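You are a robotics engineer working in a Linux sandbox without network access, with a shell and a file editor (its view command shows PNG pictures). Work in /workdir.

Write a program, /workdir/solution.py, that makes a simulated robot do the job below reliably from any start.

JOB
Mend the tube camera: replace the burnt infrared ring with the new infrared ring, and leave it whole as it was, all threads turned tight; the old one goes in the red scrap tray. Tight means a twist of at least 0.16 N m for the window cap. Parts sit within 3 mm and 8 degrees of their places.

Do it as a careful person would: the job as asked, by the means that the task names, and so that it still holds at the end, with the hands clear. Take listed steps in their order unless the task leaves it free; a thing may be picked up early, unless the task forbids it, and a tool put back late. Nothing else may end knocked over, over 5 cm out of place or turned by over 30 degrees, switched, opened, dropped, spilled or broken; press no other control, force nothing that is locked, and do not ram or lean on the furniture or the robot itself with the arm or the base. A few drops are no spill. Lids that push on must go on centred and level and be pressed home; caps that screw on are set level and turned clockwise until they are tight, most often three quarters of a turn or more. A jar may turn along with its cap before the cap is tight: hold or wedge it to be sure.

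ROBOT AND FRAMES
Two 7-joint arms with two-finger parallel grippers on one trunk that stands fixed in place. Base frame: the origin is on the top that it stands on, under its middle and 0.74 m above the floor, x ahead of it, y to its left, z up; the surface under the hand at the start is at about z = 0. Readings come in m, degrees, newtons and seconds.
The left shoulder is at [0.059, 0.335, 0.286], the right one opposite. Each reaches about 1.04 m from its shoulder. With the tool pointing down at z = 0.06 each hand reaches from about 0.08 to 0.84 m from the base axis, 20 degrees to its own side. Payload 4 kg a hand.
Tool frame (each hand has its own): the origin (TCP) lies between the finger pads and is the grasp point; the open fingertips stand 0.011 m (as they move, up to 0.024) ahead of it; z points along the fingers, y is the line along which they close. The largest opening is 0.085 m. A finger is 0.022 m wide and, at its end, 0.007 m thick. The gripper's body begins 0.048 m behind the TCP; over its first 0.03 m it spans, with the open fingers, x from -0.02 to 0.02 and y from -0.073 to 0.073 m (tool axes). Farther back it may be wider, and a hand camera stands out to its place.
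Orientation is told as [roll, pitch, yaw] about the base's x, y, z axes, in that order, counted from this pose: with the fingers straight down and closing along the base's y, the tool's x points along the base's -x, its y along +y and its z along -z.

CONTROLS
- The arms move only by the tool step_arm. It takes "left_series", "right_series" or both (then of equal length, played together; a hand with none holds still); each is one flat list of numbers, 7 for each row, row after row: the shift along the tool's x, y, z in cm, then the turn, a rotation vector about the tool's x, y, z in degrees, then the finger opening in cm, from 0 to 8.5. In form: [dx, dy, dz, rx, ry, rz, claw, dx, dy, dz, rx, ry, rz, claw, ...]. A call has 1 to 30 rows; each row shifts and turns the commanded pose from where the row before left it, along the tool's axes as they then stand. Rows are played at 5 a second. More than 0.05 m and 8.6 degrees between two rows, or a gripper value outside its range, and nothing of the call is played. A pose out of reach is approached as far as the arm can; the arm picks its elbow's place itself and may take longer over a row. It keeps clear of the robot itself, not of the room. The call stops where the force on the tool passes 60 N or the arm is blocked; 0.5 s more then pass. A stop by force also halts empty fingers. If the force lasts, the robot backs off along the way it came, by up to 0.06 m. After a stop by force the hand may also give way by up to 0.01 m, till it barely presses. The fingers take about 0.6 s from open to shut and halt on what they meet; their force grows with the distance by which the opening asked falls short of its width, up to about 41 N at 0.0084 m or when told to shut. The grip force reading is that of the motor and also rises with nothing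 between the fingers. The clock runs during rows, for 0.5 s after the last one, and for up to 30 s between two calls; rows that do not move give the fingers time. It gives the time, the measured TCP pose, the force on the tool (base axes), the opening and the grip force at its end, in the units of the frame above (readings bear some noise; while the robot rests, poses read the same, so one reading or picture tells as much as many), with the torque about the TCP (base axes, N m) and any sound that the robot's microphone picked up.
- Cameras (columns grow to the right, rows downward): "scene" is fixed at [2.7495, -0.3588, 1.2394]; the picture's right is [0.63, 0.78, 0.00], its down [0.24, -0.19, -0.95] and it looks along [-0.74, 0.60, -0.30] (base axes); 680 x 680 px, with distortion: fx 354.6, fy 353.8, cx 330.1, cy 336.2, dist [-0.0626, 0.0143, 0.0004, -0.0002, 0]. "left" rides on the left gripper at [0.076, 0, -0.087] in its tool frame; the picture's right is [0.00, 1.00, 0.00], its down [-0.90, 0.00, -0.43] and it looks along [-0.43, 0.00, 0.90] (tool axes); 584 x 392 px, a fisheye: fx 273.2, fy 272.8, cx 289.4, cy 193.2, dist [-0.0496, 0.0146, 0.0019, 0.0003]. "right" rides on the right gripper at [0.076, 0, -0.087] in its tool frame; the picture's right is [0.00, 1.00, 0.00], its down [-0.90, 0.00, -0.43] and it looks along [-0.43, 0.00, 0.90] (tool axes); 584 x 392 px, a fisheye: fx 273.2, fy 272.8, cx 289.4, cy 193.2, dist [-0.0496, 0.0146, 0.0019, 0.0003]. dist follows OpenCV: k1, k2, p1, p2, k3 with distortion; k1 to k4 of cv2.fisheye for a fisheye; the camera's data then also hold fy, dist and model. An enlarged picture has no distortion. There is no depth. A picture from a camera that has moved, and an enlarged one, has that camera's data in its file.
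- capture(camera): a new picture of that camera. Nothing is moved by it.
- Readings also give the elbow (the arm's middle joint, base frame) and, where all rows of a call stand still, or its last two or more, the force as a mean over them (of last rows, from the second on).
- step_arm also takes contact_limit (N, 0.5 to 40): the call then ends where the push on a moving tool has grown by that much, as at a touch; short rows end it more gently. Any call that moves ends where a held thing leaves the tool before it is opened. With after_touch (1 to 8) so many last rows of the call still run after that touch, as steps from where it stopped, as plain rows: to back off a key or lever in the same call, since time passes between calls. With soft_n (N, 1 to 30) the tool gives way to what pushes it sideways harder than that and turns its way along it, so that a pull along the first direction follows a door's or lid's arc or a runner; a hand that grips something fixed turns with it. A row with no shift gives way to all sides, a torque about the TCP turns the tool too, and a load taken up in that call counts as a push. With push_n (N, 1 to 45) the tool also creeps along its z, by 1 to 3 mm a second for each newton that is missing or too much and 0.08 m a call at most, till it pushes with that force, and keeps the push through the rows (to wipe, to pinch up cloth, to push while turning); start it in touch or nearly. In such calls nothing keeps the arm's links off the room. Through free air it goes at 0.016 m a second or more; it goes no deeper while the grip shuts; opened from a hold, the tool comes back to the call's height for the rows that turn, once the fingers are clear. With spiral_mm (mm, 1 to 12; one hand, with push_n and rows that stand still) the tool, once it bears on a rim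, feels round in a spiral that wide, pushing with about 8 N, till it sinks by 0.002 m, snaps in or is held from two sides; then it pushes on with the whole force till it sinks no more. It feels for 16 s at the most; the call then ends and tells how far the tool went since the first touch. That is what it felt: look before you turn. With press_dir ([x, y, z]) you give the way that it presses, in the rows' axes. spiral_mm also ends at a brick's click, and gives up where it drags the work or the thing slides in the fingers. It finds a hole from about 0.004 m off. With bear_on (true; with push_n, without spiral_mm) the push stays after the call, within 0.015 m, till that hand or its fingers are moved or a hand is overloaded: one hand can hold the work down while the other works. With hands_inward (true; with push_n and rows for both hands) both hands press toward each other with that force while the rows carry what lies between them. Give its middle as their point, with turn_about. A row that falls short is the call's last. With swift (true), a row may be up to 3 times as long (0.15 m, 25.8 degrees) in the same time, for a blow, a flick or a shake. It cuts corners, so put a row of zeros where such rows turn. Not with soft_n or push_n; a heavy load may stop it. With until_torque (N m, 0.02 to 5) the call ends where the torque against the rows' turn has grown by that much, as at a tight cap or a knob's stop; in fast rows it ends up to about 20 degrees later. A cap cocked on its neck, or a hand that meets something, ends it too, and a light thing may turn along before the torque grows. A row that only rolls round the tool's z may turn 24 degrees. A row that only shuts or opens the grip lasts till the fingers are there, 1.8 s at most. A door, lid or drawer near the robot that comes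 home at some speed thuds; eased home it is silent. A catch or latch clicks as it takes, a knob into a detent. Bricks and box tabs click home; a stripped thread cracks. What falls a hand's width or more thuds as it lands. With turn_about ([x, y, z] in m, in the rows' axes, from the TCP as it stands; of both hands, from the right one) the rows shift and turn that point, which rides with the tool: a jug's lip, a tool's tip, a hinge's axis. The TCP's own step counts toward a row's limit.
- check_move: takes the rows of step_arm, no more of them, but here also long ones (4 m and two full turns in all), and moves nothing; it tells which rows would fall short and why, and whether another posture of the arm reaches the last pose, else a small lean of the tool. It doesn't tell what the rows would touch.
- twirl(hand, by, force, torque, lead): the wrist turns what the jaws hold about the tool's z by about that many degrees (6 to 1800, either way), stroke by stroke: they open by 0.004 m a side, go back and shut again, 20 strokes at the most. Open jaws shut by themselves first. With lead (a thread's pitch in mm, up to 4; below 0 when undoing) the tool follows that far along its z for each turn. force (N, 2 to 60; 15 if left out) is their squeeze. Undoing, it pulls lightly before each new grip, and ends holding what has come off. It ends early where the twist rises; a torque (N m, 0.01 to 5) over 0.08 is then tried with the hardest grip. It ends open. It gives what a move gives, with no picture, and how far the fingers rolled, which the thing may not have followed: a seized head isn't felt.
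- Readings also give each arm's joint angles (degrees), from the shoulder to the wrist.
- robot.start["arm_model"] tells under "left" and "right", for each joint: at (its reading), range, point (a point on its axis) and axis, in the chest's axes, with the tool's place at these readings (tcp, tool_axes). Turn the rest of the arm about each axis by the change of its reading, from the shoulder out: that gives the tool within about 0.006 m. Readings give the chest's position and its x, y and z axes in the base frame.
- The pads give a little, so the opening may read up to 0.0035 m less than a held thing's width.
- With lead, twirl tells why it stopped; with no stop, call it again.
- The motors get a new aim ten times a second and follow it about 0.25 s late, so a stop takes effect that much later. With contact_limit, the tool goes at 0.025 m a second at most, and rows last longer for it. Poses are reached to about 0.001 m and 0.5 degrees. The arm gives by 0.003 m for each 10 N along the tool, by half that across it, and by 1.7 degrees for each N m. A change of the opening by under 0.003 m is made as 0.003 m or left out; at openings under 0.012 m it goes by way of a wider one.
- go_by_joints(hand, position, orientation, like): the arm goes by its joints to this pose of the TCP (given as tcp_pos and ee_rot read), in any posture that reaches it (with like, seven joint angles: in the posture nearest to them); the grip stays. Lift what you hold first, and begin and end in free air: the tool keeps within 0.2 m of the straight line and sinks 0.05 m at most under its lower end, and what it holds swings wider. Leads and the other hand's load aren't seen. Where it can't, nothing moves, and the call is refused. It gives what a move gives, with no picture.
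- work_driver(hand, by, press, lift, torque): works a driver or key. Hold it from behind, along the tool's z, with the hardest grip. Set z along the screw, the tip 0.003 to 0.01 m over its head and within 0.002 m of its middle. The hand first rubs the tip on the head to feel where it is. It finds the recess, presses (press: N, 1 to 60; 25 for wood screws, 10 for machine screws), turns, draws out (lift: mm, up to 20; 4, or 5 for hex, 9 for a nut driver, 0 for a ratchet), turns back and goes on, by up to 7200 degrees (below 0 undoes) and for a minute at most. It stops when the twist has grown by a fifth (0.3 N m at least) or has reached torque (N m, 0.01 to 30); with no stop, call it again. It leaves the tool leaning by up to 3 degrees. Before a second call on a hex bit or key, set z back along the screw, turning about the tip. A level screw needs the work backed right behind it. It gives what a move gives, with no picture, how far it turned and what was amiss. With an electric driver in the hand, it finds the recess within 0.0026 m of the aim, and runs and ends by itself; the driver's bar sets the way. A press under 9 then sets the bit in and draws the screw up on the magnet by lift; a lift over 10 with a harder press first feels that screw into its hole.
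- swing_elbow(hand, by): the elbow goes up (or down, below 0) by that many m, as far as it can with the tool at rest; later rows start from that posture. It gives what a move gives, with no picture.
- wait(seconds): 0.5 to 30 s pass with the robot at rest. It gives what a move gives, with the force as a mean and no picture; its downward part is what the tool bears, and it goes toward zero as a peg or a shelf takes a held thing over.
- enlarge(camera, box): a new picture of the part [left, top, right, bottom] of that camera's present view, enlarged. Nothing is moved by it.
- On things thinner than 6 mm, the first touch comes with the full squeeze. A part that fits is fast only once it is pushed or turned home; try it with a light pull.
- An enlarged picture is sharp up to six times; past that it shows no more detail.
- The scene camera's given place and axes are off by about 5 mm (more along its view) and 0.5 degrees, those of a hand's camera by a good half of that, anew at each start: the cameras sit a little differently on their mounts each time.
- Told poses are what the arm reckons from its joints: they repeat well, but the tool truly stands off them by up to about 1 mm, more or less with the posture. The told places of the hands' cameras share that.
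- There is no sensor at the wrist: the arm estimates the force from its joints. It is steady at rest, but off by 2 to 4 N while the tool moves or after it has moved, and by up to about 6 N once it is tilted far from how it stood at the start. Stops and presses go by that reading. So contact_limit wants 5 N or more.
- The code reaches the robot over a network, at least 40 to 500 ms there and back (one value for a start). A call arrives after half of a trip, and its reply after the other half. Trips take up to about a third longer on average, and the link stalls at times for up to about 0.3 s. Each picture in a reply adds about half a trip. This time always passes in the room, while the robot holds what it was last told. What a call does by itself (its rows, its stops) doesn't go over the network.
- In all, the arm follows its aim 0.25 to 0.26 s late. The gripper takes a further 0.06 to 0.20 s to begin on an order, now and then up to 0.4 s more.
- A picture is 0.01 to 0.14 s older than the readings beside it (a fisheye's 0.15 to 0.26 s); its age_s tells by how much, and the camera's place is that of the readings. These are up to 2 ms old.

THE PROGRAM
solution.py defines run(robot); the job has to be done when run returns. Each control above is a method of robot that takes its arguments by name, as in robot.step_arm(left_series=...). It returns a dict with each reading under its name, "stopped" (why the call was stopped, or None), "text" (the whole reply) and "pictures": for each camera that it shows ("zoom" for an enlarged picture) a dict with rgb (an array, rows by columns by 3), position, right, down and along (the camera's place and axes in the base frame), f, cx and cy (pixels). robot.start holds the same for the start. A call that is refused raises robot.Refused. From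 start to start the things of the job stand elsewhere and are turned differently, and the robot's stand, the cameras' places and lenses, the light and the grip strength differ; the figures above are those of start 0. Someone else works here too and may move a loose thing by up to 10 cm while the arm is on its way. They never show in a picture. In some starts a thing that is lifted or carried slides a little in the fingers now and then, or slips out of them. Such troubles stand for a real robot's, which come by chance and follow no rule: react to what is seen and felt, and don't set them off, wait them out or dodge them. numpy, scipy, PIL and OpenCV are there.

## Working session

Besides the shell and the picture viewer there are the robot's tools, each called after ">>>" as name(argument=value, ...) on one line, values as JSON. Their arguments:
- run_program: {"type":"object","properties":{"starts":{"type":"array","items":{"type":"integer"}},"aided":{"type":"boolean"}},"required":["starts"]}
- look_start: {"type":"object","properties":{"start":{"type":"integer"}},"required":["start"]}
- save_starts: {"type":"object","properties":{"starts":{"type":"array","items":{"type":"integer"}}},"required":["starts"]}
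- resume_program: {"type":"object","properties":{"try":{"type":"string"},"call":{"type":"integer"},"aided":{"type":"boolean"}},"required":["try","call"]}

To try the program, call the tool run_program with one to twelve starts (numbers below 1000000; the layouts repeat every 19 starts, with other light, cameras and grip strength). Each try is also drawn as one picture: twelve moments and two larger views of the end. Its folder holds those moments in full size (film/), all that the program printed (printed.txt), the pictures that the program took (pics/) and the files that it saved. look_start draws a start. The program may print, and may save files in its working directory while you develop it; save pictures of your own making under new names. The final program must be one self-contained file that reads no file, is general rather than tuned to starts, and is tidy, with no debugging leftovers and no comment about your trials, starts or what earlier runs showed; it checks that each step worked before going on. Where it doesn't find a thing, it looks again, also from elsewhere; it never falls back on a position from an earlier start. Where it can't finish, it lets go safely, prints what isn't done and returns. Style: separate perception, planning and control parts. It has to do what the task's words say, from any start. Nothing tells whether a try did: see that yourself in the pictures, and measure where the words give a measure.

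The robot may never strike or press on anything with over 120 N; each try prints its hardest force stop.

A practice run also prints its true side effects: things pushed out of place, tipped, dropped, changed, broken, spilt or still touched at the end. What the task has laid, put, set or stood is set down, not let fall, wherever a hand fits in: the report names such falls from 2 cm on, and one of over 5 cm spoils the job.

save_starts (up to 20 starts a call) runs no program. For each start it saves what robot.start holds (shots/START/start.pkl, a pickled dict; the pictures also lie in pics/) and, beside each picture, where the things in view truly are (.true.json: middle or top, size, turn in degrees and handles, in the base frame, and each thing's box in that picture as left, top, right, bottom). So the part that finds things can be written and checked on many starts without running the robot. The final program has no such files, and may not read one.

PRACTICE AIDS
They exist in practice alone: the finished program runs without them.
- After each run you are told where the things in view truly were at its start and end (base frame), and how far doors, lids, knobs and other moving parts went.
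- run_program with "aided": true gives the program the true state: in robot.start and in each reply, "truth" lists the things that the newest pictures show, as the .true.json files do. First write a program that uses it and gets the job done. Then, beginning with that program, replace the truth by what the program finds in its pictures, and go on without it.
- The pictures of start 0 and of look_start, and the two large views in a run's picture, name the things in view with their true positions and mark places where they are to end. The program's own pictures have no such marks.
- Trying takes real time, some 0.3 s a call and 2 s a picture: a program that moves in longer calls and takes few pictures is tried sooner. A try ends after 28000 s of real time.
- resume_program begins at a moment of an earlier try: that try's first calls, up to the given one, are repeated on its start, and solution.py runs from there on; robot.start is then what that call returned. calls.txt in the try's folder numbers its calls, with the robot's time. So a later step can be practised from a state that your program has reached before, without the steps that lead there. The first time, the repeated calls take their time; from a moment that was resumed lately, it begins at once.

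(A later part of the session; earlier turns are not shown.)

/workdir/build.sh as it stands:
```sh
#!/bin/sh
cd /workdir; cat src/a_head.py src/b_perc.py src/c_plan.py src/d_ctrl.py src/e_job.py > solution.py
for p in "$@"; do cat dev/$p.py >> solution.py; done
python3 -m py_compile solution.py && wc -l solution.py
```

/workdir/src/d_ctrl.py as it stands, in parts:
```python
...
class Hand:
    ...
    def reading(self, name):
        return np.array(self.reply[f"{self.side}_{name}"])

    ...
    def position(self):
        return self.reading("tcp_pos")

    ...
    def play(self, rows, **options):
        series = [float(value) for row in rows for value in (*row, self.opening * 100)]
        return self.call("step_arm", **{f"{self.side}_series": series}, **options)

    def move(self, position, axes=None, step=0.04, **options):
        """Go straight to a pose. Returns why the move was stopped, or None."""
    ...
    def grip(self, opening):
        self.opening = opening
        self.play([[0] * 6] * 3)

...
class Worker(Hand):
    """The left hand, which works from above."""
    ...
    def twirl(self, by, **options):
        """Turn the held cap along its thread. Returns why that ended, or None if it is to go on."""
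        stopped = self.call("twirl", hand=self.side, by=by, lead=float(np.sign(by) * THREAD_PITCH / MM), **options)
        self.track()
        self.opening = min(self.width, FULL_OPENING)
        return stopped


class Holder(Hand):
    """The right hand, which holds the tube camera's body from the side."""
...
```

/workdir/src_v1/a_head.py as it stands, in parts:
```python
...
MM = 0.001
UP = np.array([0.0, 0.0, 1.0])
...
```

```bash
cd /workdir && for s in 7 12 14 5 0 1 6 8 10 17 16 18; do echo "== $s"; grep NONE runs/016_start$s/log.txt | cut -c1-140 | awk '{k=$3 $4; if(n[k]++<2) print}'; done
```

```text
== 7
  #6 MEAS sun shade guess [ 0.53  -0.027  0.079] -> NONE true [ 0.602 -0.065  0.079] yaw 89.0 tilt 0
  #8 MEAS sun shade guess [ 0.603 -0.065  0.079] -> NONE true [ 0.602 -0.065  0.079] yaw 89.0 tilt 0
== 12
  #6 MEAS sun shade guess [ 0.516 -0.026  0.079] -> NONE true [ 0.584 -0.064  0.079] yaw 84.0 tilt 0
  #71 MEAS sun shade guess [ 0.5519 -0.0403  0.0796] -> NONE true [ 0.554 -0.039  0.09 ] yaw 87.0 tilt 0
== 14
  #6 MEAS sun shade guess [ 0.532 -0.075  0.079] -> NONE true [ 0.605 -0.136  0.079] yaw 107.0 tilt 0
  #71 MEAS sun shade guess [ 0.476  -0.1286  0.0794] -> NONE true [ 0.476 -0.129  0.089] yaw 106.0 tilt 0
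  #159 MEAS lamp diffuser guess [0.475  0.1978 0.0337] -> NONE true [0.475 0.197 0.034] yaw 104.0 tilt 0
  #166 MEAS burnt infrared ring guess [ 0.4768 -0.1276  0.0974] -> NONE true [ 0.476 -0.128  0.097] yaw 103.0 tilt 0
  #169 MEAS burnt infrared ring guess [ 0.4768 -0.1276  0.0974] -> NONE true [ 0.476 -0.128  0.097] yaw 103.0 tilt 0
== 5
  #59 MEAS sun shade guess [ 0.5309 -0.0656  0.0787] -> NONE true [ 0.531 -0.065  0.088] yaw 121.0 tilt 0
  #64 MEAS sun shade guess [ 0.5309 -0.0656  0.0787] -> NONE true [ 0.531 -0.065  0.088] yaw 121.0 tilt 0
== 0
  #57 MEAS sun shade guess [0.4426 0.0631 0.0794] -> NONE true [0.442 0.064 0.089] yaw 103.0 tilt 0
  #60 MEAS sun shade guess [0.4426 0.0631 0.0794] -> NONE true [0.442 0.064 0.089] yaw 103.0 tilt 0
== 1
  #59 MEAS sun shade guess [ 0.5019 -0.0784  0.079 ] -> NONE true [ 0.503 -0.078  0.087] yaw 60.0 tilt 0
  #64 MEAS sun shade guess [ 0.5019 -0.0784  0.079 ] -> NONE true [ 0.503 -0.078  0.087] yaw 60.0 tilt 0
== 6
  #129 MEAS lamp diffuser guess [0.5777 0.3125 0.0334] -> NONE true [0.578 0.312 0.034] yaw 103.0 tilt 0
  #151 MEAS burnt infrared ring guess [0.5836 0.1952 0.0376] -> NONE true [0.583 0.195 0.038] yaw 43.0 tilt 0
  #156 MEAS burnt infrared ring guess [0.5844 0.1948 0.0128] -> NONE true [0.584 0.195 0.013] yaw 44.0 tilt 0
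== 8
  #68 MEAS sun shade guess [0.6251 0.1322 0.0347] -> NONE true [0.626 0.124 0.044] yaw 106.0 tilt 0
  #77 MEAS window cap guess [ 0.4942 -0.0473  0.0895] -> NONE true [ 0.494 -0.055  0.098] yaw 105.0 tilt 0
  #82 MEAS window cap guess [ 0.4942 -0.0473  0.0895] -> NONE true [ 0.494 -0.055  0.098] yaw 105.0 tilt 0
== 10
  #6 MEAS sun shade guess [ 0.493 -0.024  0.079] -> NONE true [ 0.546 -0.062  0.079] yaw 92.0 tilt 0
  #61 MEAS sun shade guess [ 0.5457 -0.0642  0.0804] -> NONE true [ 0.547 -0.063  0.088] yaw 94.0 tilt 0
  #191 MEAS burnt infrared ring guess [ 0.5443 -0.0591  0.0984] -> NONE
  #194 MEAS burnt infrared ring guess [ 0.5443 -0.0591  0.0984] -> NONE
== 17
  #59 MEAS sun shade guess [ 0.4518 -0.1564  0.0794] -> NONE true [ 0.452 -0.155  0.089] yaw 47.0 tilt 0
  #64 MEAS sun shade guess [ 0.4518 -0.1564  0.0794] -> NONE true [ 0.452 -0.155  0.089] yaw 47.0 tilt 0
  #182 MEAS new infrared ring guess [0.6429 0.079  0.0106] -> NONE true [0.558 0.124 0.009] yaw 156.0 tilt 0
== 16
  #68 MEAS sun shade guess [ 0.4778 -0.0641  0.0793] -> NONE true [ 0.479 -0.064  0.08 ] yaw 134.0 tilt 0
== 18
  #61 MEAS sun shade guess [ 0.5424 -0.0451  0.0791] -> NONE true [ 0.542 -0.044  0.092] yaw 71.0 tilt 0
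  #64 MEAS sun shade guess [ 0.5424 -0.0451  0.0791] -> NONE true [ 0.542 -0.044  0.092] yaw 71.0 tilt 0
```

```bash
cd /workdir && echo 16; awk '/> unscrew_cap/,0' runs/016_start16/log.txt | cut -c1-330 | head -12; awk '/> pull_shade/,/> park/' runs/016_start16/log.txt | cut -c1-170 | grep -E "r step|pop|STOP|MEAS"; echo 6;  awk '/> slide_on sun/,0' runs/016_start6/log.txt | cut -c1-190 | head -30
```

```text
16
> unscrew_cap 
   #106 T800 t222 l twir n0 {'by': -1080, 'lead': -1.5, 'force': 30} p[ 0.4776 -0.0644  0.1329] r[ -0.8   0.2 -40. ] F[ 0.1 -1.1  0.3] Tz0.24 w64.8 g0.1 j7 -162  ['fingers rolled: -950.0']
   #107 T989 t269 l twir n0 {'by': -1080, 'lead': -1.5, 'force': 30} p[ 0.4777 -0.066   0.1343] r[  0.3  -0.2 173.5] F[ 1.5 -0.1  1. ] Tz0.02 w65.3 g0.1 j7 -36 STOP it turns too hard, or the strokes slip, at about 1.66 N m ['fingers rolled: -216.0']
   #108 T1043 t282 l twir n0 {'by': -1080, 'lead': -1.5, 'force': 30} p[ 0.478  -0.0665  0.1346] r[   0.1    0.  -179. ] F[-0.1 -2.3  0.4] Tz-0.04 w63.9 g0.1 j7 -43 STOP it turns too hard, or the strokes slip, at about 1.27 N m ['fingers rolled: -7.0']
   #109 T1094 t294 l twir n0 {'by': -1080, 'lead': -1.5, 'force': 30} p[ 0.4776 -0.067   0.135 ] r[   0.1    0.1 -165.4] F[ 0.9 -3.3  2.4] Tz0.11 w64.4 g0.0 j7 -55 STOP it turns too hard, or the strokes slip, at about 1.59 N m ['fingers rolled: -14.0']
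   #110 T1141 t307 l twir n0 {'by': -1080, 'lead': -1.5, 'force': 30} p[ 0.4769 -0.0679  0.1352] r[   0.1    0.2 -160.4] F[ 1.5 -1.1  1.2] Tz0.07 w64.8 g0.1 j7 -59 STOP it turns too hard, or the strokes slip, at about 1.23 N m ['fingers rolled: -6.0']
   #111 T1145 t308 l step n3  p[ 0.4769 -0.0679  0.1352] r[   0.1    0.2 -160.4] F[ 1.6 -1.4  1.2] Tz0.07 w68.9 g0.1 j7 -59  
< unscrew_cap RAISED Trouble the window cap does not come off its thread
< take_off RAISED Trouble the window cap does not come off its thread
< remove RAISED Trouble the window cap does not come off its thread
Could not unscrew the window cap: the window cap does not come off its thread.
Not done: unscrew the window cap; take off the lens collar; take off the lamp diffuser; lay the burnt ring in the scrap tray; fit the new ring; fit the lamp diffuser; fit the lens collar; screw the window cap tight; press on the sun shade; leave the tube camera in its place.
  #39 MEAS sun shade guess [ 0.4776 -0.0642  0.0793] -> [ 0.4778 -0.0641  0.0794] lean [0. 0.] sup 0.99 lamp 0.0 true [ 0.478 -0.064  0.079] yaw 135.0 tilt 0 ERR [-0.2 -0
  #41 MEAS sun shade guess [ 0.4776 -0.0642  0.0793] -> [ 0.4778 -0.0641  0.0793] lean [0. 0.] sup 0.98 lamp 0.0 true [ 0.478 -0.064  0.079] yaw 135.0 tilt 0 ERR [-0.2 -0
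   #47 T174 t67 r step n2  p[ 0.4779 -0.068   0.0554] r[ -0.4  82.  -90.2] F[-2.5 -1.3  9.9] Tz0.00 w51.7 g50.7 j7 154  
   #49 T183 t69 r step n2  p[ 0.478  -0.0677  0.0555] r[ -0.2  82.2 -89.9] F[-2.2 -2.3 18.6] Tz-0.06 w51.7 g50.9 j7 154  
   #50 T188 t70 l step n3  p[ 0.4789 -0.0647  0.1492] r[  0.1  17.2 136.3] F[ 0.6  2.  -8. ] Tz0.11 w58.8 g50.7 j7 4  ['heard: pop']
   #51 T193 t71 r step n2  p[ 0.4787 -0.068   0.0552] r[ -0.3  82.4 -90.1] F[-1.9 -1.2  9.5] Tz-0.06 w51.7 g50.5 j7 154  
   #53 T202 t73 r step n1  p[ 0.4787 -0.068   0.0552] r[ -0.5  82.4 -90.4] F[-1.7 -1.5 12.4] Tz-0.15 w51.7 g50.6 j7 154  
   #55 T210 t75 r step n1  p[ 0.4789 -0.0683  0.0554] r[ -1.2  82.7 -91.1] F[ 0. -1. 16.] Tz-0.08 w51.7 g50.5 j7 154  
   #57 T220 t77 r step n2  p[ 0.4788 -0.0681  0.0553] r[ -0.4  82.6 -90.3] F[-0.5 -2.2 23.3] Tz-0.12 w51.7 g50.5 j7 154  
   #59 T228 t79 r step n1  p[ 0.4788 -0.0679  0.0551] r[  0.4  82.8 -89.4] F[-2.5 -4.2 28.7] Tz-0.14 w51.7 g50.3 j7 154  
   #61 T240 t82 r step n4  p[ 0.4795 -0.0698  0.0552] r[ -2.   82.4 -91.9] F[-0.5 -3.2  1.1] Tz-0.15 w51.7 g51.1 j7 154  
  #66 MEAS sun shade guess [ 0.4778 -0.0641  0.0793] -> [ 0.479  -0.0642  0.0809] lean [0. 0.] sup 0.98 lamp 0.0 true [ 0.479 -0.064  0.08 ] yaw 134.0 tilt 0 ERR [-0.  -0
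  #68 MEAS sun shade guess [ 0.4778 -0.0641  0.0793] -> NONE true [ 0.479 -0.064  0.08 ] yaw 134.0 tilt 0
   #74 T308 t99 r step n1  p[ 0.4793 -0.0689  0.0551] r[  0.4  82.2 -89.6] F[-0.5 -2.1  0.8] Tz-0.14 w51.7 g50.0 j7 154  
   #77 T319 t102 r step n1  p[ 0.4791 -0.0689  0.055 ] r[  0.6  82.3 -89.5] F[ 1.  -0.4  0.1] Tz-0.19 w51.7 g50.3 j7 154  
  #82 MEAS sun shade guess [ 0.4778 -0.0641  0.0793] -> [ 0.4782 -0.0644  0.0806] lean [0. 0.] sup 0.98 lamp 0.0 true [ 0.479 -0.064  0.08 ] yaw 133.0 tilt 0 ERR [-0.8 -0
  #84 MEAS sun shade guess [ 0.4778 -0.0641  0.0793] -> [ 0.4782 -0.0639  0.0793] lean [0. 0.] sup 0.52 lamp 0.0 true [ 0.479 -0.064  0.08 ] yaw 133.0 tilt 0 ERR [-0.8  0
6
> slide_on sun shade
   #275 T2614 t661 l step n4  p[0.4576 0.1793 0.2074] r[ 0.2  0.1 60.1] F[1.2 0.2 0.2] Tz-0.19 w58.4 g46.9 j7 85  
   #276 T2623 t663 l step n4  p[0.4694 0.1061 0.2073] r[-0.4  0.1 89.7] F[0.4 1.  0.5] Tz-0.14 w58.4 g47.0 j7 50  
  #278 MEAS window cap guess [0.4699 0.0467 0.0893] -> [0.4704 0.0461 0.0893] lean [0. 0.] sup 1.00 lamp 0.0 true [0.47  0.046 0.089] yaw -77.0 tilt 0 ERR [0.4 0.1 0.3]
  #280 MEAS sun shade guess [0.4695 0.1065 0.1489] -> [0.4692 0.1067 0.1489] lean [0. 0.] sup 0.79 lamp 0.0 true [0.47  0.107 0.148] yaw 104.0 tilt 1 ERR [-0.8 -0.3  0.9]
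   #281 T2646 t668 l step n2  p[0.4714 0.0462 0.2069] r[ 0.2 -0.3 89.7] F[1.  0.8 0.5] Tz0.02 w58.4 g47.0 j7 44  
   #282 T2676 t674 l step n24 {'contact_limit': 6.0} p[0.4705 0.0457 0.1389] r[ 0.1 -0.1 89.7] F[-0.1  1.   3. ] Tz-0.02 w58.4 g46.7 j7 42 STOP stopped in row 2 
< slide_on True
   #283 T2683 t675 l step n3  p[0.4705 0.0457 0.1389] r[ 0.1 -0.1 89.7] F[0.2 0.9 1.2] Tz-0.01 w75.2 g0.0 j7 42  
> press_shade 0
> feel_top sun shade
   #284 T2688 t676 l step n1  p[0.4708 0.0464 0.1763] r[ 0.  -0.1 89.7] F[0.2 0.  0.9] Tz-0.17 w75.2 g0.1 j7 43  
   #285 T2694 t678 l step n1  p[0.4707 0.0463 0.1759] r[ 0.1 -0.1 89.7] F[0.1 0.  0.9] Tz-0.17 w49.3 g0.1 j7 43  
   #286 T2705 t680 l step n8 {'contact_limit': 6.0} p[0.4702 0.0458 0.1654] r[ 0.1 -0.1 89.7] F[-0.3  0.2  2.9] Tz-0.01 w49.3 g0.7 j7 43 STOP stopped in row 6 
< feel_top 0.1445985116411359
   #287 T2732 t684 l step n20 {'push_n': 25} p[0.4829 0.0449 0.1543] r[-2.   0.6 90.1] F[15.7  1.2 24.1] Tz0.06 w53.1 g12.1 j7 42  
   #288 T2740 t686 l step n4  p[0.4776 0.0451 0.1599] r[-1.7  0.5 89.9] F[ 8.  -0.1 15.5] Tz-0.05 w51.2 g6.7 j7 42  
   #289 T2747 t687 l step n3  p[0.4758 0.0443 0.1632] r[-1.8  0.6 89.9] F[ 0.1 -0.2  4.4] Tz-0.07 w47.7 g0.4 j7 42 STOP stopped in row 2 (left hand): the held thing left the tool; the comman
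   #290 T2755 t689 l step n1  p[0.4759 0.0444 0.1635] r[-1.7  0.6 90. ] F[ 0.8 -0.2  1.5] Tz-0.05 w50.4 g0.1 j7 42  
   #291 T2776 t694 l step n20 {'push_n': 35} p[0.4756 0.0432 0.158 ] r[-0.2  0.8 89.8] F[-6.3  2.6 34.5] Tz-0.08 w49.9 g8.9 j7 43  
   #292 T2785 t695 l step n6  p[0.4766 0.044  0.1603] r[-1.2  0.6 90.1] F[-1.4 -0.4  8.4] Tz-0.05 w48.3 g1.3 j7 42  
   #293 T2791 t696 l step n2  p[0.477  0.0456 0.161 ] r[-1.6  0.5 90.2] F[0.3 0.  0.2] Tz-0.08 w48.0 g0.1 j7 42  
   #294 T2815 t701 l step n20 {'push_n': 45} p[0.478  0.0439 0.1574] r[ 0.2  0.5 89.8] F[-6.9  6.2 44.3] Tz-0.17 w50.4 g11.2 j7 44  
   #295 T2826 t704 l step n8  p[0.4771 0.0439 0.1598] r[-1.1  0.5 90.1] F[-0.7  0.3 11.9] Tz-0.06 w48.3 g2.7 j7 42  
   #296 T2831 t705 l step n2  p[0.4777 0.0443 0.1605] r[-1.4  0.5 90.1] F[ 0.  -0.6  4. ] Tz-0.05 w48.0 g1.2 j7 42  
   #297 T2835 t706 l step n1  p[0.4783 0.0448 0.1613] r[-1.7  0.5 90.2] F[ 1.  -0.4  0.5] Tz-0.03 w48.0 g0.1 j7 42  
< press_shade RAISED Trouble the sun shade does not snap into its catch
< install RAISED Trouble the sun shade does not snap into its catch
Could not press on the sun shade: the sun shade does not snap into its catch.
Not done: press on the sun shade; leave the tube camera in its place.
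```

```bash
cd /workdir && for s in 17 18; do echo $s; awk '/> slide_on new/,/RAISED/' runs/016_start$s/log.txt | cut -c1-200; done; echo 10; awk '/> take_off lamp/,/> park/' runs/016_start10/log.txt | cut -c1-200
```

```text
17
> slide_on new infrared ring
   #198 T1185 t406 l step n3  p[0.5581 0.1234 0.1663] r[ 0.1 -0.2 89.9] F[ 0.1  1.  -1.9] Tz0.10 w40.6 g25.7 j7 59  
   #199 T1188 t408 l step n7  p[ 0.4517 -0.0945  0.1665] r[-0.3  0.  89.8] F[0.6 2.  0.1] Tz0.01 w40.6 g27.0 j7 35  
  #201 MEAS lens guess [ 0.4511 -0.1546  0.1254] -> [ 0.4509 -0.1557  0.1254] lean [0. 0.] sup 1.00 lamp 0.0 true [ 0.451 -0.155  0.127] yaw 51.0 tilt 0 ERR [-0.1 -0.7 -1.6]
  #203 MEAS new infrared ring guess [ 0.4515 -0.0942  0.1429] -> [ 0.4517 -0.0937  0.1429] lean [0. 0.] sup 0.89 lamp 5.7 true [ 0.452 -0.093  0.142] yaw 156.0 tilt 0 ERR [-0.3 -0.7  0.9]
   #204 T1196 t412 l step n2  p[ 0.4501 -0.1557  0.1666] r[ 0.   0.  75.8] F[ 0.1  2.4 -1.5] Tz0.05 w40.6 g26.3 j7 45  
   #205 T1203 t416 l step n16 {'contact_limit': 6.0} p[ 0.4507 -0.1559  0.1219] r[-0.1  0.1 75.9] F[0.3 1.4 3.9] Tz-0.02 w40.6 g26.4 j7 44  
< slide_on True
   #206 T1206 t417 l step n3  p[ 0.4507 -0.156   0.1201] r[ 0.   0.  75.9] F[ 0.1  0.9 -0.1] Tz0.03 w57.0 g0.0 j7 44  
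   #207 T1207 t418 l step n2  p[ 0.4502 -0.1555  0.1691] r[ 0.   0.1 75.9] F[ 2.1  2.1 -1.7] Tz0.00 w57.0 g0.1 j7 45  
   #208 T1209 t419 l step n2  p[ 0.4506 -0.1555  0.1696] r[ 0.1  0.  89.8] F[ 0.3  1.  -1.1] Tz-0.05 w57.0 g0.0 j7 32  
  #210 MEAS new infrared ring guess [ 0.4509 -0.1557  0.0974] -> [ 0.4506 -0.1556  0.0995] lean [0. 0.] sup 0.88 lamp -7.7 true [ 0.451 -0.155  0.099] yaw 142.0 tilt 0 ERR [-0.4 -0.6  0.5]
< install RAISED Trouble the new infrared ring is not on its seat
18
> slide_on new infrared ring
   #190 T1155 t417 l step n3  p[0.6442 0.0835 0.1659] r[ 0.1  0.2 90.1] F[ 0.2 -0.7  0.9] Tz0.02 w40.5 g28.9 j7 60  
   #191 T1157 t418 l step n4  p[0.5406 0.0171 0.1657] r[-0.1  0.1 90.1] F[1.2 0.8 0.7] Tz0.13 w40.5 g29.3 j7 47  
  #193 MEAS lens guess [ 0.5412 -0.043   0.1251] -> [ 0.5407 -0.0442  0.1251] lean [0. 0.] sup 1.00 lamp 0.0 true [ 0.541 -0.044  0.127] yaw 72.0 tilt 0 ERR [-0.3 -0.2 -1.9]
  #195 MEAS new infrared ring guess [0.541  0.017  0.1414] -> [0.5404 0.017  0.1414] lean [0. 0.] sup 0.90 lamp -8.9 true [0.541 0.016 0.142] yaw 142.0 tilt 0 ERR [-0.6  1.  -0.6]
   #196 T1165 t423 l step n2  p[ 0.5415 -0.0445  0.1649] r[-0.2 -0.4 85.6] F[1.6 0.4 1.3] Tz0.18 w40.5 g28.9 j7 47  
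   #197 T1172 t427 l step n16 {'contact_limit': 6.0} p[ 0.5415 -0.0447  0.1214] r[-0.2 -0.2 85.7] F[0.2 2.2 6.7] Tz0.24 w40.5 g29.1 j7 47  
< slide_on True
   #198 T1175 t429 l step n3  p[ 0.5419 -0.0448  0.1196] r[-0.2 -0.3 85.7] F[1.5 1.1 2.3] Tz0.16 w57.5 g0.0 j7 46  
   #199 T1177 t430 l step n2  p[ 0.5412 -0.0439  0.1707] r[-0.1 -0.3 85.7] F[0.  0.2 1. ] Tz-0.03 w57.5 g0.1 j7 48  
   #200 T1178 t431 l step n1  p[ 0.5406 -0.0445  0.1701] r[ 0.3  0.  89.9] F[ 0.3 -0.9  1.6] Tz0.02 w57.5 g0.0 j7 44  
  #202 MEAS new infrared ring guess [ 0.5407 -0.0442  0.0971] -> [ 0.5408 -0.0449  0.0995] lean [0. 0.] sup 0.85 lamp -13.2 true [ 0.541 -0.045  0.099] yaw 137.0 tilt 0 ERR [-0.2  0.1  0.5]
< install RAISED Trouble the new infrared ring is not on its seat
10
> take_off lamp diffuser
   #157 T1118 t360 l step n3  p[0.5843 0.03   0.1722] r[  0.1   0.3 -70.3] F[-0.4 -1.  -1.2] Tz0.01 w37.6 g0.0 j7 -126  
   #158 T1125 t364 l step n13  p[ 0.5638 -0.0148  0.1709] r[  -0.4    0.1 -170.2] F[ 0.   0.5 -0.4] Tz-0.04 w57.6 g0.1 j7 -42  
   #159 T1133 t367 l step n13  p[ 0.5443 -0.0588  0.171 ] r[-0.3  0.1 90.1] F[ 1.  -0.8 -1.2] Tz-0.06 w57.6 g0.0 j7 44  
  #161 MEAS lamp diffuser guess [ 0.5443 -0.0593  0.1094] -> [ 0.5436 -0.0614  0.113 ] lean [0. 0.] sup 0.86 lamp 3.5 true [ 0.544 -0.061  0.111] yaw 93.0 tilt 0 ERR [-0.4 -0.4  2. ]
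  #163 MEAS lens guess [ 0.5443 -0.0593  0.1264] -> [ 0.5443 -0.0591  0.1264] lean [0. 0.] sup 1.00 lamp 0.0 true [ 0.545 -0.061  0.129] yaw 93.0 tilt 0 ERR [-0.7  1.9 -2.6]
> grasp lamp diffuser [ 0.5443 -0.0591  0.1094]
   #164 T1144 t371 l step n1  p[ 0.5442 -0.059   0.1713] r[-0.3  0.2 90.3] F[ 0.9 -0.9 -1.2] Tz-0.05 w57.6 g0.0 j7 44  
   #165 T1151 t374 l step n13 {'contact_limit': 6.0} p[ 0.5442 -0.0592  0.1317] r[-0.2  0.1 90.3] F[ 0.8 -0.1  0.6] Tz0.19 w57.6 g0.0 j7 43  
   #166 T1156 t377 l step n3  p[ 0.5444 -0.0593  0.132 ] r[-0.3  0.2 90.3] F[ 1.  -0.1  0.9] Tz0.19 w40.9 g25.3 j7 43  
< grasp True
   #167 T1160 t379 l step n6 {'contact_limit': 12.0} p[ 0.5444 -0.0593  0.1595] r[-0.3  0.2 90.3] F[ 0.5 -0.2 -2.3] Tz-0.14 w40.9 g25.3 j7 44  
> park lamp diffuser
```

```bash
cd /workdir && for s in 16 14 6 10 17 18; do echo $s; awk '/> take_off window/,/> park|RAISED/' runs/016_start$s/log.txt | cut -c1-260 | grep -v -E "^[<>]" | tail -n +3 | head -12; done; echo; awk '/> tighten_cap/,/> install sun/' runs/016_start6/log.txt | cut -c1-300
```

```text
16
  #100 MEAS window cap guess [ 0.4782 -0.0639  0.0893] -> [ 0.4779 -0.0642  0.0894] lean [0. 0.] sup 0.98 lamp 0.0 true [ 0.478 -0.064  0.089] yaw 135.0 tilt 0 ERR [-0.1 -0.2  0.4]
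  #102 MEAS window cap guess [ 0.4782 -0.0639  0.0893] -> [ 0.478  -0.0642  0.0893] lean [0. 0.] sup 0.94 lamp 0.0 true [ 0.478 -0.064  0.089] yaw 135.0 tilt 0 ERR [-0.  -0.2  0.3]
   #103 T460 t139 l step n1  p[ 0.4773 -0.0633  0.177 ] r[ 0.1 -0.1 89.7] F[2.1 0.3 1.5] Tz0.00 w68.3 g0.1 j7 42  
   #104 T474 t143 l step n17 {'contact_limit': 6.0} p[ 0.4777 -0.0642  0.1279] r[ 0.1 -0.1 89.7] F[ 3.  -1.8  2.8] Tz-0.04 w68.3 g0.0 j7 42  
   #105 T483 t145 l step n3  p[ 0.4778 -0.0642  0.1279] r[ 0.  -0.1 89.7] F[ 3.1 -2.6  2.1] Tz0.00 w52.0 g39.5 j7 42  
   #106 T800 t222 l twir n0 {'by': -1080, 'lead': -1.5, 'force': 30} p[ 0.4776 -0.0644  0.1329] r[ -0.8   0.2 -40. ] F[ 0.1 -1.1  0.3] Tz0.24 w64.8 g0.1 j7 -162  ['fingers rolled: -950.0']
   #107 T989 t269 l twir n0 {'by': -1080, 'lead': -1.5, 'force': 30} p[ 0.4777 -0.066   0.1343] r[  0.3  -0.2 173.5] F[ 1.5 -0.1  1. ] Tz0.02 w65.3 g0.1 j7 -36 STOP it turns too hard, or the strokes slip, at about 1.66 N m ['fingers rolled: -216.0']
   #108 T1043 t282 l twir n0 {'by': -1080, 'lead': -1.5, 'force': 30} p[ 0.478  -0.0665  0.1346] r[   0.1    0.  -179. ] F[-0.1 -2.3  0.4] Tz-0.04 w63.9 g0.1 j7 -43 STOP it turns too hard, or the strokes slip, at about 1.27 N m ['fingers rolled: -7.0']
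   #109 T1094 t294 l twir n0 {'by': -1080, 'lead': -1.5, 'force': 30} p[ 0.4776 -0.067   0.135 ] r[   0.1    0.1 -165.4] F[ 0.9 -3.3  2.4] Tz0.11 w64.4 g0.0 j7 -55 STOP it turns too hard, or the strokes slip, at about 1.59 N m ['fingers rolled: -14.0']
   #110 T1141 t307 l twir n0 {'by': -1080, 'lead': -1.5, 'force': 30} p[ 0.4769 -0.0679  0.1352] r[   0.1    0.2 -160.4] F[ 1.5 -1.1  1.2] Tz0.07 w64.8 g0.1 j7 -59 STOP it turns too hard, or the strokes slip, at about 1.23 N m ['fingers rolled: -6.0']
   #111 T1145 t308 l step n3  p[ 0.4769 -0.0679  0.1352] r[   0.1    0.2 -160.4] F[ 1.6 -1.4  1.2] Tz0.07 w68.9 g0.1 j7 -59  
14
  #108 MEAS window cap guess [ 0.4762 -0.1273  0.0894] -> [ 0.4765 -0.1278  0.0897] lean [0. 0.] sup 0.99 lamp 0.0 true [ 0.476 -0.128  0.089] yaw 106.0 tilt 0 ERR [0.5 0.2 0.7]
  #110 MEAS window cap guess [ 0.4762 -0.1273  0.0894] -> [ 0.4766 -0.1276  0.0894] lean [0. 0.] sup 0.99 lamp 0.0 true [ 0.476 -0.128  0.089] yaw 106.0 tilt 0 ERR [0.6 0.4 0.4]
   #111 T505 t159 l step n1  p[ 0.4764 -0.1275  0.1768] r[-0.1  0.  90. ] F[ 0.5  0.4 -1.6] Tz-0.03 w68.0 g0.0 j7 39  
   #112 T520 t163 l step n17 {'contact_limit': 6.0} p[ 0.4771 -0.1278  0.1269] r[-0.1  0.  90.1] F[-0.9  0.7  1.2] Tz0.08 w68.0 g0.1 j7 39  
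   #113 T529 t165 l step n3  p[ 0.4768 -0.128   0.1274] r[-0.1  0.  90.1] F[0.  0.1 0.1] Tz-0.04 w51.5 g22.1 j7 39  
   #114 T852 t242 l twir n0 {'by': -1080, 'lead': -1.5, 'force': 30} p[ 0.4767 -0.1281  0.1325] r[  0.1  -0.1 -50.4] F[-0.5  0.9 -1.7] Tz-0.05 w64.4 g0.2 j7 -162  ['fingers rolled: -940.0']
   #115 T934 t262 l twir n0 {'by': -1080, 'lead': -1.5, 'force': 30} p[ 0.4756 -0.1277  0.1388] r[  0.2  -0.1 -50.6] F[ 0.6  1.5 -2.9] Tz-0.10 w51.5 g37.1 j7 -162 STOP it has come off its thread and is still held ['fingers rolled: -180.0']
   #116 T939 t263 l step n3  p[ 0.4756 -0.1277  0.1386] r[  0.2  -0.1 -50.6] F[ 0.5  1.4 -2.8] Tz-0.10 w51.5 g22.6 j7 -162  
   #117 T947 t265 l step n8 {'contact_limit': 12.0} p[ 0.4757 -0.1274  0.1772] r[  0.2  -0.1 -50.6] F[-0.5 -0.3 -3.4] Tz-0.06 w51.5 g22.6 j7 -163  
6
  #78 MEAS window cap guess [0.4697 0.0522 0.0893] -> [0.4699 0.0504 0.0893] lean [0. 0.] sup 0.99 lamp 0.0 true [0.47  0.05  0.089] yaw 104.0 tilt 0 ERR [-0.1  0.4  0.3]
  #80 MEAS window cap guess [0.4697 0.0522 0.0893] -> [0.4699 0.0503 0.0893] lean [0. 0.] sup 0.99 lamp 0.0 true [0.47  0.05  0.089] yaw 104.0 tilt 0 ERR [-0.1  0.3  0.3]
   #81 T445 t140 l step n1  p[0.4699 0.0507 0.1766] r[-0.3 -0.3 89.7] F[0.7 0.6 1. ] Tz-0.09 w68.0 g0.1 j7 43  
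   #82 T463 t144 l step n17 {'contact_limit': 6.0} p[0.4695 0.0504 0.1276] r[-0.2 -0.3 89.7] F[0.7 0.1 1.2] Tz-0.04 w68.0 g0.0 j7 41  
   #83 T471 t146 l step n3  p[0.4701 0.0506 0.1277] r[-0.3 -0.2 89.7] F[3.1 0.4 1.1] Tz-0.10 w51.2 g28.1 j7 41  
   #84 T767 t208 l twir n0 {'by': -1080, 'lead': -1.5, 'force': 30} p[0.47   0.0505 0.1318] r[ -0.9   0.4 -10.4] F[0.6 0.9 0. ] Tz-0.11 w64.3 g0.0 j7 -175  ['fingers rolled: -800.0']
   #85 T931 t244 l twir n0 {'by': -1080, 'lead': -1.5, 'force': 30} p[0.4708 0.0513 0.1388] r[ -0.8   0.3 -10. ] F[ 0.6 -0.5 -0.4] Tz-0.05 w51.2 g47.0 j7 -170 STOP it has come off its thread and is still held ['fingers rolled: -360.0']
   #86 T939 t245 l step n3  p[0.4708 0.0513 0.1387] r[ -0.8   0.3 -10. ] F[ 0.5 -0.5 -0.4] Tz-0.05 w51.2 g28.9 j7 -170  
   #87 T952 t248 l step n8 {'contact_limit': 12.0} p[0.47   0.0511 0.1766] r[ -0.7   0.3 -10. ] F[-0.3  1.  -0.1] Tz-0.14 w51.2 g28.6 j7 -170  
10
  #119 MEAS window cap guess [ 0.545  -0.0614  0.0904] -> [ 0.5452 -0.0624  0.0905] lean [0. 0.] sup 1.00 lamp 0.0 true [ 0.546 -0.062  0.089] yaw 93.0 tilt 0 ERR [-0.8 -0.4  1.5]
  #121 MEAS window cap guess [ 0.545  -0.0614  0.0904] -> [ 0.5451 -0.0622  0.0904] lean [0. 0.] sup 1.00 lamp 0.0 true [ 0.546 -0.062  0.089] yaw 93.0 tilt 0 ERR [-0.9 -0.2  1.4]
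   #122 T577 t187 l step n1  p[ 0.5446 -0.0627  0.1776] r[ 0.1 -0.1 90.1] F[ 0.7 -0.5 -0.8] Tz0.15 w68.8 g0.1 j7 56  
   #123 T589 t191 l step n17 {'contact_limit': 6.0} p[ 0.5451 -0.0622  0.1282] r[ 0.1 -0.1 90.1] F[ 0.2 -0.5  0.5] Tz0.08 w68.8 g0.1 j7 57  
   #124 T597 t193 l step n3  p[ 0.5452 -0.0623  0.1286] r[ 0.1 -0.1 90.1] F[ 0.2 -0.5  0.8] Tz0.08 w52.0 g36.4 j7 57  
   #125 T820 t264 l twir n0 {'by': -1080, 'lead': -1.5, 'force': 30} p[ 0.5448 -0.0625  0.1327] r[  0.   -0.3 -39.2] F[ 1.  -1.7 -1.2] Tz-0.05 w64.8 g0.1 j7 -161  ['fingers rolled: -771.0']
   #126 T934 t299 l twir n0 {'by': -1080, 'lead': -1.5, 'force': 30} p[ 0.5432 -0.0618  0.1402] r[ -0.3  -0.2 -39.3] F[ 0.1 -0.2 -2.1] Tz-0.03 w51.7 g41.8 j7 -162 STOP it has come off its thread and is still held ['fingers rolled: -360.0']
   #127 T938 t300 l step n3  p[ 0.5432 -0.0618  0.14  ] r[ -0.3  -0.1 -39.3] F[ 0.1 -0.3 -2.1] Tz-0.03 w51.7 g41.7 j7 -162  
   #128 T944 t303 l step n8 {'contact_limit': 12.0} p[ 0.5433 -0.0617  0.1775] r[ -0.3  -0.1 -39.3] F[-0.1 -0.4 -2.2] Tz-0.07 w51.7 g41.5 j7 -164  
17
  #96 MEAS window cap guess [ 0.4517 -0.1565  0.0894] -> [ 0.4516 -0.1573  0.0893] lean [0. 0.] sup 0.99 lamp 0.0 true [ 0.452 -0.156  0.089] yaw 51.0 tilt 0 ERR [-0.4 -1.3  0.3]
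  #98 MEAS window cap guess [ 0.4517 -0.1565  0.0894] -> [ 0.4517 -0.1575  0.0894] lean [0. 0.] sup 1.00 lamp 0.0 true [ 0.452 -0.156  0.089] yaw 51.0 tilt 0 ERR [-0.3 -1.5  0.4]
   #99 T475 t146 l step n1  p[ 0.4512 -0.1573  0.1767] r[-0.1 -0.1 89.9] F[-0.1  1.7  0.1] Tz0.03 w68.5 g0.1 j7 33  
   #100 T489 t150 l step n17 {'contact_limit': 6.0} p[ 0.4515 -0.1579  0.127 ] r[-0.1 -0.1 89.9] F[1.6 0.5 1.1] Tz0.12 w68.5 g0.1 j7 33  
   #101 T497 t152 l step n3  p[ 0.4514 -0.158   0.128 ] r[-0.1 -0.1 89.9] F[ 1.5 -0.4  0.2] Tz0.01 w51.5 g34.9 j7 33  
   #102 T714 t214 l twir n0 {'by': -1080, 'lead': -1.5, 'force': 30} p[ 0.4506 -0.1557  0.1322] r[ -0.8   0.  -49.8] F[1.  1.7 1.8] Tz0.02 w64.6 g0.1 j7 -166  ['fingers rolled: -760.0']
   #103 T830 t250 l twir n0 {'by': -1080, 'lead': -1.5, 'force': 30} p[ 0.4517 -0.1555  0.139 ] r[ -0.7  -0.1 -60.1] F[ 2.6  0.7 -1.2] Tz-0.10 w51.5 g44.9 j7 -157 STOP it has come off its thread and is still held ['fingers rolled: -350.0']
   #104 T835 t251 l step n3  p[ 0.4517 -0.1553  0.1393] r[ -0.7   0.  -60.1] F[ 2.5  0.4 -1.3] Tz-0.11 w51.5 g27.5 j7 -157  
   #105 T842 t253 l step n8 {'contact_limit': 12.0} p[ 0.4511 -0.1555  0.1767] r[ -0.7   0.  -60.1] F[-0.1 -1.3 -1.7] Tz-0.05 w51.5 g27.4 j7 -158  
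18
  #98 MEAS window cap guess [ 0.5412 -0.0447  0.0891] -> [ 0.5416 -0.0451  0.0894] lean [0. 0.] sup 1.00 lamp 0.0 true [ 0.542 -0.045  0.089] yaw 72.0 tilt 0 ERR [-0.4 -0.1  0.4]
  #100 MEAS window cap guess [ 0.5412 -0.0447  0.0891] -> [ 0.5416 -0.0449  0.0891] lean [0. 0.] sup 0.99 lamp 0.0 true [ 0.542 -0.045  0.089] yaw 72.0 tilt 0 ERR [-0.4  0.1  0.1]
   #101 T487 t162 l step n1  p[ 0.5419 -0.0445  0.1765] r[ 0.  -0.2 89.9] F[-1.2 -1.1  1. ] Tz0.03 w67.5 g0.0 j7 46  
   #102 T500 t166 l step n17 {'contact_limit': 6.0} p[ 0.5418 -0.0452  0.1273] r[ 0.1 -0.2 89.9] F[-1.  -0.8 -0.3] Tz0.13 w67.5 g0.0 j7 46  
   #103 T507 t168 l step n3  p[ 0.5419 -0.0453  0.1274] r[ 0.  -0.2 89.9] F[ 0.  -2.1 -1.1] Tz0.18 w51.6 g47.4 j7 46  
   #104 T711 t230 l twir n0 {'by': -1080, 'lead': -1.5, 'force': 30} p[ 0.5415 -0.0445  0.1329] r[  0.    0.6 -40.3] F[-0.3 -1.1  0.9] Tz-0.08 w64.5 g0.2 j7 -161  ['fingers rolled: -770.0']
   #105 T820 t266 l twir n0 {'by': -1080, 'lead': -1.5, 'force': 30} p[ 0.5414 -0.0449  0.1398] r[  0.5   0.5 -40.5] F[-1.6  1.1 -1.1] Tz0.00 w51.6 g48.4 j7 -162 STOP it has come off its thread and is still held ['fingers rolled: -360.0']
   #106 T824 t267 l step n3  p[ 0.5414 -0.0449  0.1398] r[  0.5   0.5 -40.5] F[-1.8  1.2 -0.9] Tz0.00 w51.6 g49.3 j7 -162  
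   #107 T831 t270 l step n8 {'contact_limit': 12.0} p[ 0.542  -0.0446  0.1769] r[  0.5   0.5 -40.4] F[ 1.3  0.9 -2.5] Tz-0.13 w51.6 g48.2 j7 -162  

> tighten_cap 
   #260 T2343 t604 l twir n0 {'by': 1500, 'lead': 1.5, 'force': 20, 'torque': 0.28} p[0.4704 0.0461 0.131 ] r[ -0.2  -0.1 -60.2] F[0.6 0.3 0.4] Tz0.05 w64.0 g0.1 j7 170  ['fingers rolled: 870.0']
   #261 T2517 t640 l twir n0 {'by': 1500, 'lead': 1.5, 'force': 20, 'torque': 0.28} p[0.47   0.0466 0.1304] r[ 0.3  0.1 90.9] F[ 0.2 -0.1  0.1] Tz-0.02 w64.0 g0.0 j7 42 STOP the twist at the wrist rose to the torque asked for ['fingers rolled: 193.0']
   #262 T2524 t642 l step n3  p[0.47   0.0467 0.1304] r[ 0.3  0.1 90.9] F[ 0.3 -0.1  0.1] Tz-0.02 w68.0 g0.1 j7 42  
   #263 T2529 t643 l step n2  p[0.4701 0.0473 0.1757] r[ 0.3  0.1 90.9] F[ 0.5  0.  -0.1] Tz-0.03 w68.0 g0.0 j7 44  
   #264 T2533 t644 l step n1  p[0.4691 0.0468 0.1762] r[-0.2  0.  89.9] F[-0.1 -0.3  0.1] Tz-0.06 w68.0 g0.1 j7 44  
  #266 MEAS window cap guess [0.4699 0.0467 0.0893] -> [0.4701 0.0466 0.0896] lean [0. 0.] sup 0.99 lamp 0.0 true [0.47  0.046 0.089] yaw -77.0 tilt 0 ERR [0.1 0.6 0.6]
> install sun shade
```

View /workdir/runs/016_start16/film.png

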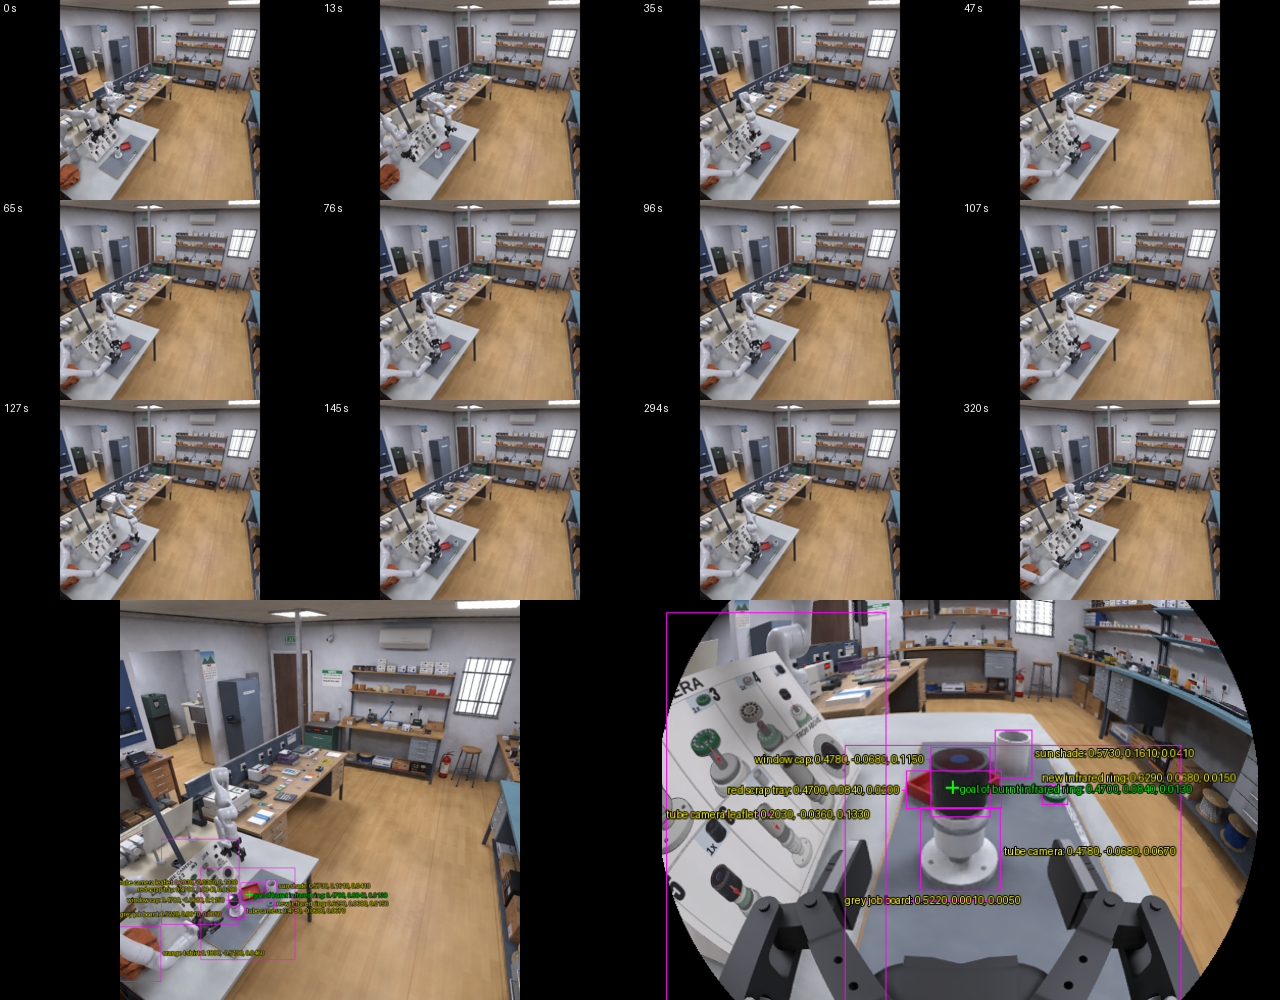

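```bash
cd /workdir && sed -n '104,113p' runs/016_start16/calls.txt | cut -c1-200; cat > dev/x1.py <<'E'
def run(robot):
    w=Worker(robot); h=Holder(robot)
    _print(robot.start['text'][:900])
    w.opening=0.065
    w.grip(0.045)
    z=w.position[2]
    for i in range(5):
        w.move(w.aim+2*MM*UP,step=2*MM); _print('lift',w.position,w.force,w.reading('ft_torque'),[l for l in w.reply['text'].splitlines() if 'heard' in l], w.reply['right_tcp_pos'],w.reply['right_ft_force'],[ (t['name'],t['foot_top_z'],t['yaw'],t['tilt']) for t in w.reply.get('truth',[]) if 'centre' in t and ('cap' in t['name'] or t['name']=='tube camera')])
E
./build.sh patch x1
```

```text
104 142.8 s step_arm
105 144.9 s step_arm
106 222.1 s twirl
107 269.3 s twirl
108 281.9 s twirl
109 294.5 s twirl
110 307.0 s twirl
111 308.2 s step_arm
112 309.7 s step_arm
113 310.9 s step_arm
1318 solution.py
```

>>> resume_program(try="016_start16", call=107, aided=true)

```text
start 16: the program ran to its end; ended at 276 s after 6 calls; force stops 0; side effects: tube base is still touched; tube front is still touched; picture: runs/017_start16/film.png
truly, at the start (base frame, m): tube camera middle [0.479, -0.064, 0.067], turned 134.0 degrees; new infrared ring middle [0.629, 0.068, 0.015], turned -125.0 degrees; window cap middle [0.479, -0.064, 0.111], turned 134.0 degrees; sun shade middle [0.479, -0.064, 0.111], turned 134.0 degrees; red scrap tray top [0.47, 0.084, 0.013], turned 140.0 degrees; tube camera leaflet middle [0.203, -0.036, 0.133], turned 93.0 degrees; red scrap tray middle [0.47, 0.084, 0.02], turned 140.0 degrees; grey job board middle [0.522, 0.001, 0.005], turned 89.0 degrees
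truly, at the end (base frame, m): tube camera middle [0.478, -0.067, 0.067], turned 153.0 degrees; new infrared ring middle [0.628, 0.068, 0.015], turned -125.0 degrees; window cap middle [0.477, -0.066, 0.125], turned -155.0 degrees; sun shade middle [0.573, 0.161, 0.041], turned 133.0 degrees; burnt infrared ring middle [0.478, -0.067, 0.103], turned 153.0 degrees; red scrap tray top [0.47, 0.084, 0.013], turned 140.0 degrees; grey job board middle [0.522, 0.001, 0.005], turned 89.0 degrees; red scrap tray middle [0.47, 0.084, 0.02], turned 140.0 degrees; tube camera leaflet middle [0.203, -0.036, 0.133], turned 93.0 degrees
time: 269.3
left_tcp_pos: [0.4776, -0.0662, 0.1343]
left_ee_rot: [0.3, -0.2, 173.5]
left_ft_force: [1.5, -0.1, 1.0]
left_mean force: [1.53, -0.43, 1.0]
left_ft_torque: [-0.04, 0.26, 0.02]
left_grip_width: 0.0653
left_grasp_force: 0.1
left_joint angles: [43.4, 44.5, 0.5, 72.3, -0.8, 63.2, -36.2]
left_elbow: [0.2781, 0.1311, 0.5859]
right_tcp_pos: [0.4778, -0.0681, 0.0553]
right_ee_rot: [-1.0, 82.0, -90.9]
right_ft_force: [-3.6, 3.6, 1.4]
right_mean force: [-3.13, 4.14, 0.58]
right_ft_torque: [-0.18, 0.01, -0.09]
right_grip_width: 0.0512
right_grasp_force: 49.0
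right_joint angles: [-37.8, 88.1, -47.0, 102.9, -44.7, 39.5, 153.7]
right_elbow: [0.3882, -0.5941, 0.3051]
chest position: [-0.0, 0.0001, 0.2861]
chest axes: [[1.0, 0.0, 0.0], [0.0, 1.0, 0.0], [0.0, 0.0, 1.0]]
fingers rolled: -216.0
strokes: 5
stopped: it turns too hard, or the strokes slip, at about 1.66 N m
lift [ 0.4776 -0.0665  0.1345] [ 3.5 -2.9 -2.7] [-0.06  0.25  0.  ] [] [0.4779, -0.0683, 0.0553] [-3.0, 4.0, 0.6] [('tube camera', [0.009, 0.125], 153.0, 0), ('window cap', [0.094, 0.137], -155.0, 0)]
lift [ 0.4776 -0.0662  0.1382] [ 1.9 -0.8  1.1] [0.06 0.35 0.06] [] [0.4781, -0.0684, 0.0552] [-2.6, 3.5, 1.8] [('tube camera', [0.009, 0.125], 153.0, 0), ('window cap', [0.097, 0.14], -155.0, 0)]
lift [ 0.4775 -0.0662  0.1401] [ 2.2 -1.2  1.6] [0.15 0.31 0.07] [] [0.4782, -0.0685, 0.0553] [-2.6, 2.5, 1.7] [('tube camera', [0.009, 0.125], 153.0, 0), ('window cap', [0.099, 0.142], -155.0, 0)]
lift [ 0.4775 -0.0661  0.142 ] [ 2.3 -0.7  1.7] [0.06 0.4  0.07] [] [0.4782, -0.0686, 0.0552] [-1.8, 3.3, 2.0] [('tube camera', [0.009, 0.125], 153.0, 0), ('window cap', [0.101, 0.144], -155.0, 0)]
lift [ 0.4772 -0.066   0.1444] [ 1.6 -0.6  0.8] [0.03 0.3  0.02] [] [0.4783, -0.0686, 0.0553] [-2.2, 1.3, 1.8] [('tube camera', [0.009, 0.125], 153.0, 0), ('window cap', [0.103, 0.146], -155.0, 0)]
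```

```bash
cd /workdir; cat > dev/x1.py <<'E'
def run(robot):
    w=Worker(robot); h=Holder(robot)
    def show(n): _print(n,w.reply['stopped'],[l for l in w.reply['text'].splitlines() if 'heard' in l or 'rolled' in l or 'strokes' in l],w.position,w.force,w.width,w.reading('joint angles')[6],[ (t['name'],t['foot_top_z'],t['yaw'],t['tilt']) for t in w.reply.get('truth',[]) if 'centre' in t and ('cap' in t['name'] or t['name']=='tube camera')])
    w.twirl(120,force=30); w.play([[0]*6]); show('back')
    w.twirl(-400,force=30,torque=0.4); show('undo'); w.play([[0]*6]); show('undo')
    w.grip(0.045); w.move(w.aim+12*MM*UP,step=3*MM,contact_limit=12); show('lift')
E
./build.sh patch x1
```

```text
1316 solution.py
```

>>> resume_program(try="016_start16", call=107, aided=true)

```text
start 16: the program ran to its end; ended at 295 s after 6 calls; force stops 0; side effects: tube base is still touched; tube front is still touched; picture: runs/018_start16/film.png
truly, at the start (base frame, m): tube camera middle [0.479, -0.064, 0.067], turned 134.0 degrees; new infrared ring middle [0.629, 0.068, 0.015], turned -125.0 degrees; window cap middle [0.479, -0.064, 0.111], turned 134.0 degrees; sun shade middle [0.479, -0.064, 0.111], turned 134.0 degrees; red scrap tray top [0.47, 0.084, 0.013], turned 140.0 degrees; tube camera leaflet middle [0.203, -0.036, 0.133], turned 93.0 degrees; red scrap tray middle [0.47, 0.084, 0.02], turned 140.0 degrees; grey job board middle [0.522, 0.001, 0.005], turned 89.0 degrees
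truly, at the end (base frame, m): tube camera middle [0.478, -0.067, 0.067], turned 153.0 degrees; new infrared ring middle [0.628, 0.068, 0.015], turned -125.0 degrees; window cap middle [0.479, -0.067, 0.127], turned -3.0 degrees; sun shade middle [0.573, 0.161, 0.041], turned 133.0 degrees; burnt infrared ring middle [0.478, -0.068, 0.103], turned 153.0 degrees; red scrap tray top [0.47, 0.084, 0.013], turned 140.0 degrees; grey job board middle [0.522, 0.001, 0.005], turned 89.0 degrees; red scrap tray middle [0.47, 0.084, 0.02], turned 140.0 degrees; tube camera leaflet middle [0.203, -0.036, 0.133], turned 93.0 degrees
back None [] [ 0.4775 -0.0674  0.134 ] [ 1.5 -0.8  1.2] 0.0639 67.6 [('tube camera', [0.009, 0.125], 153.0, 0), ('window cap', [0.093, 0.136], 85.0, 0)]
undo it has come off its thread and is still held ['fingers rolled: -270.0', 'strokes: 2'] [ 0.4771 -0.0675  0.1394] [ 0.2 -2.2 -0.3] 0.0512 -166.8 [('tube camera', [0.009, 0.125], 153.0, 0), ('window cap', [0.098, 0.142], -5.0, 1)]
undo None [] [ 0.4771 -0.0676  0.1394] [ 0.  -2.3  0.6] 0.0512 -166.8 [('tube camera', [0.009, 0.125], 153.0, 0), ('window cap', [0.094, 0.137], -3.0, 0)]
lift None [] [ 0.4776 -0.0669  0.1518] [ 0.7 -0.8  1.8] 0.0512 -167.2 [('tube camera', [0.009, 0.125], 153.0, 0), ('window cap', [0.106, 0.149], -3.0, 0)]
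```

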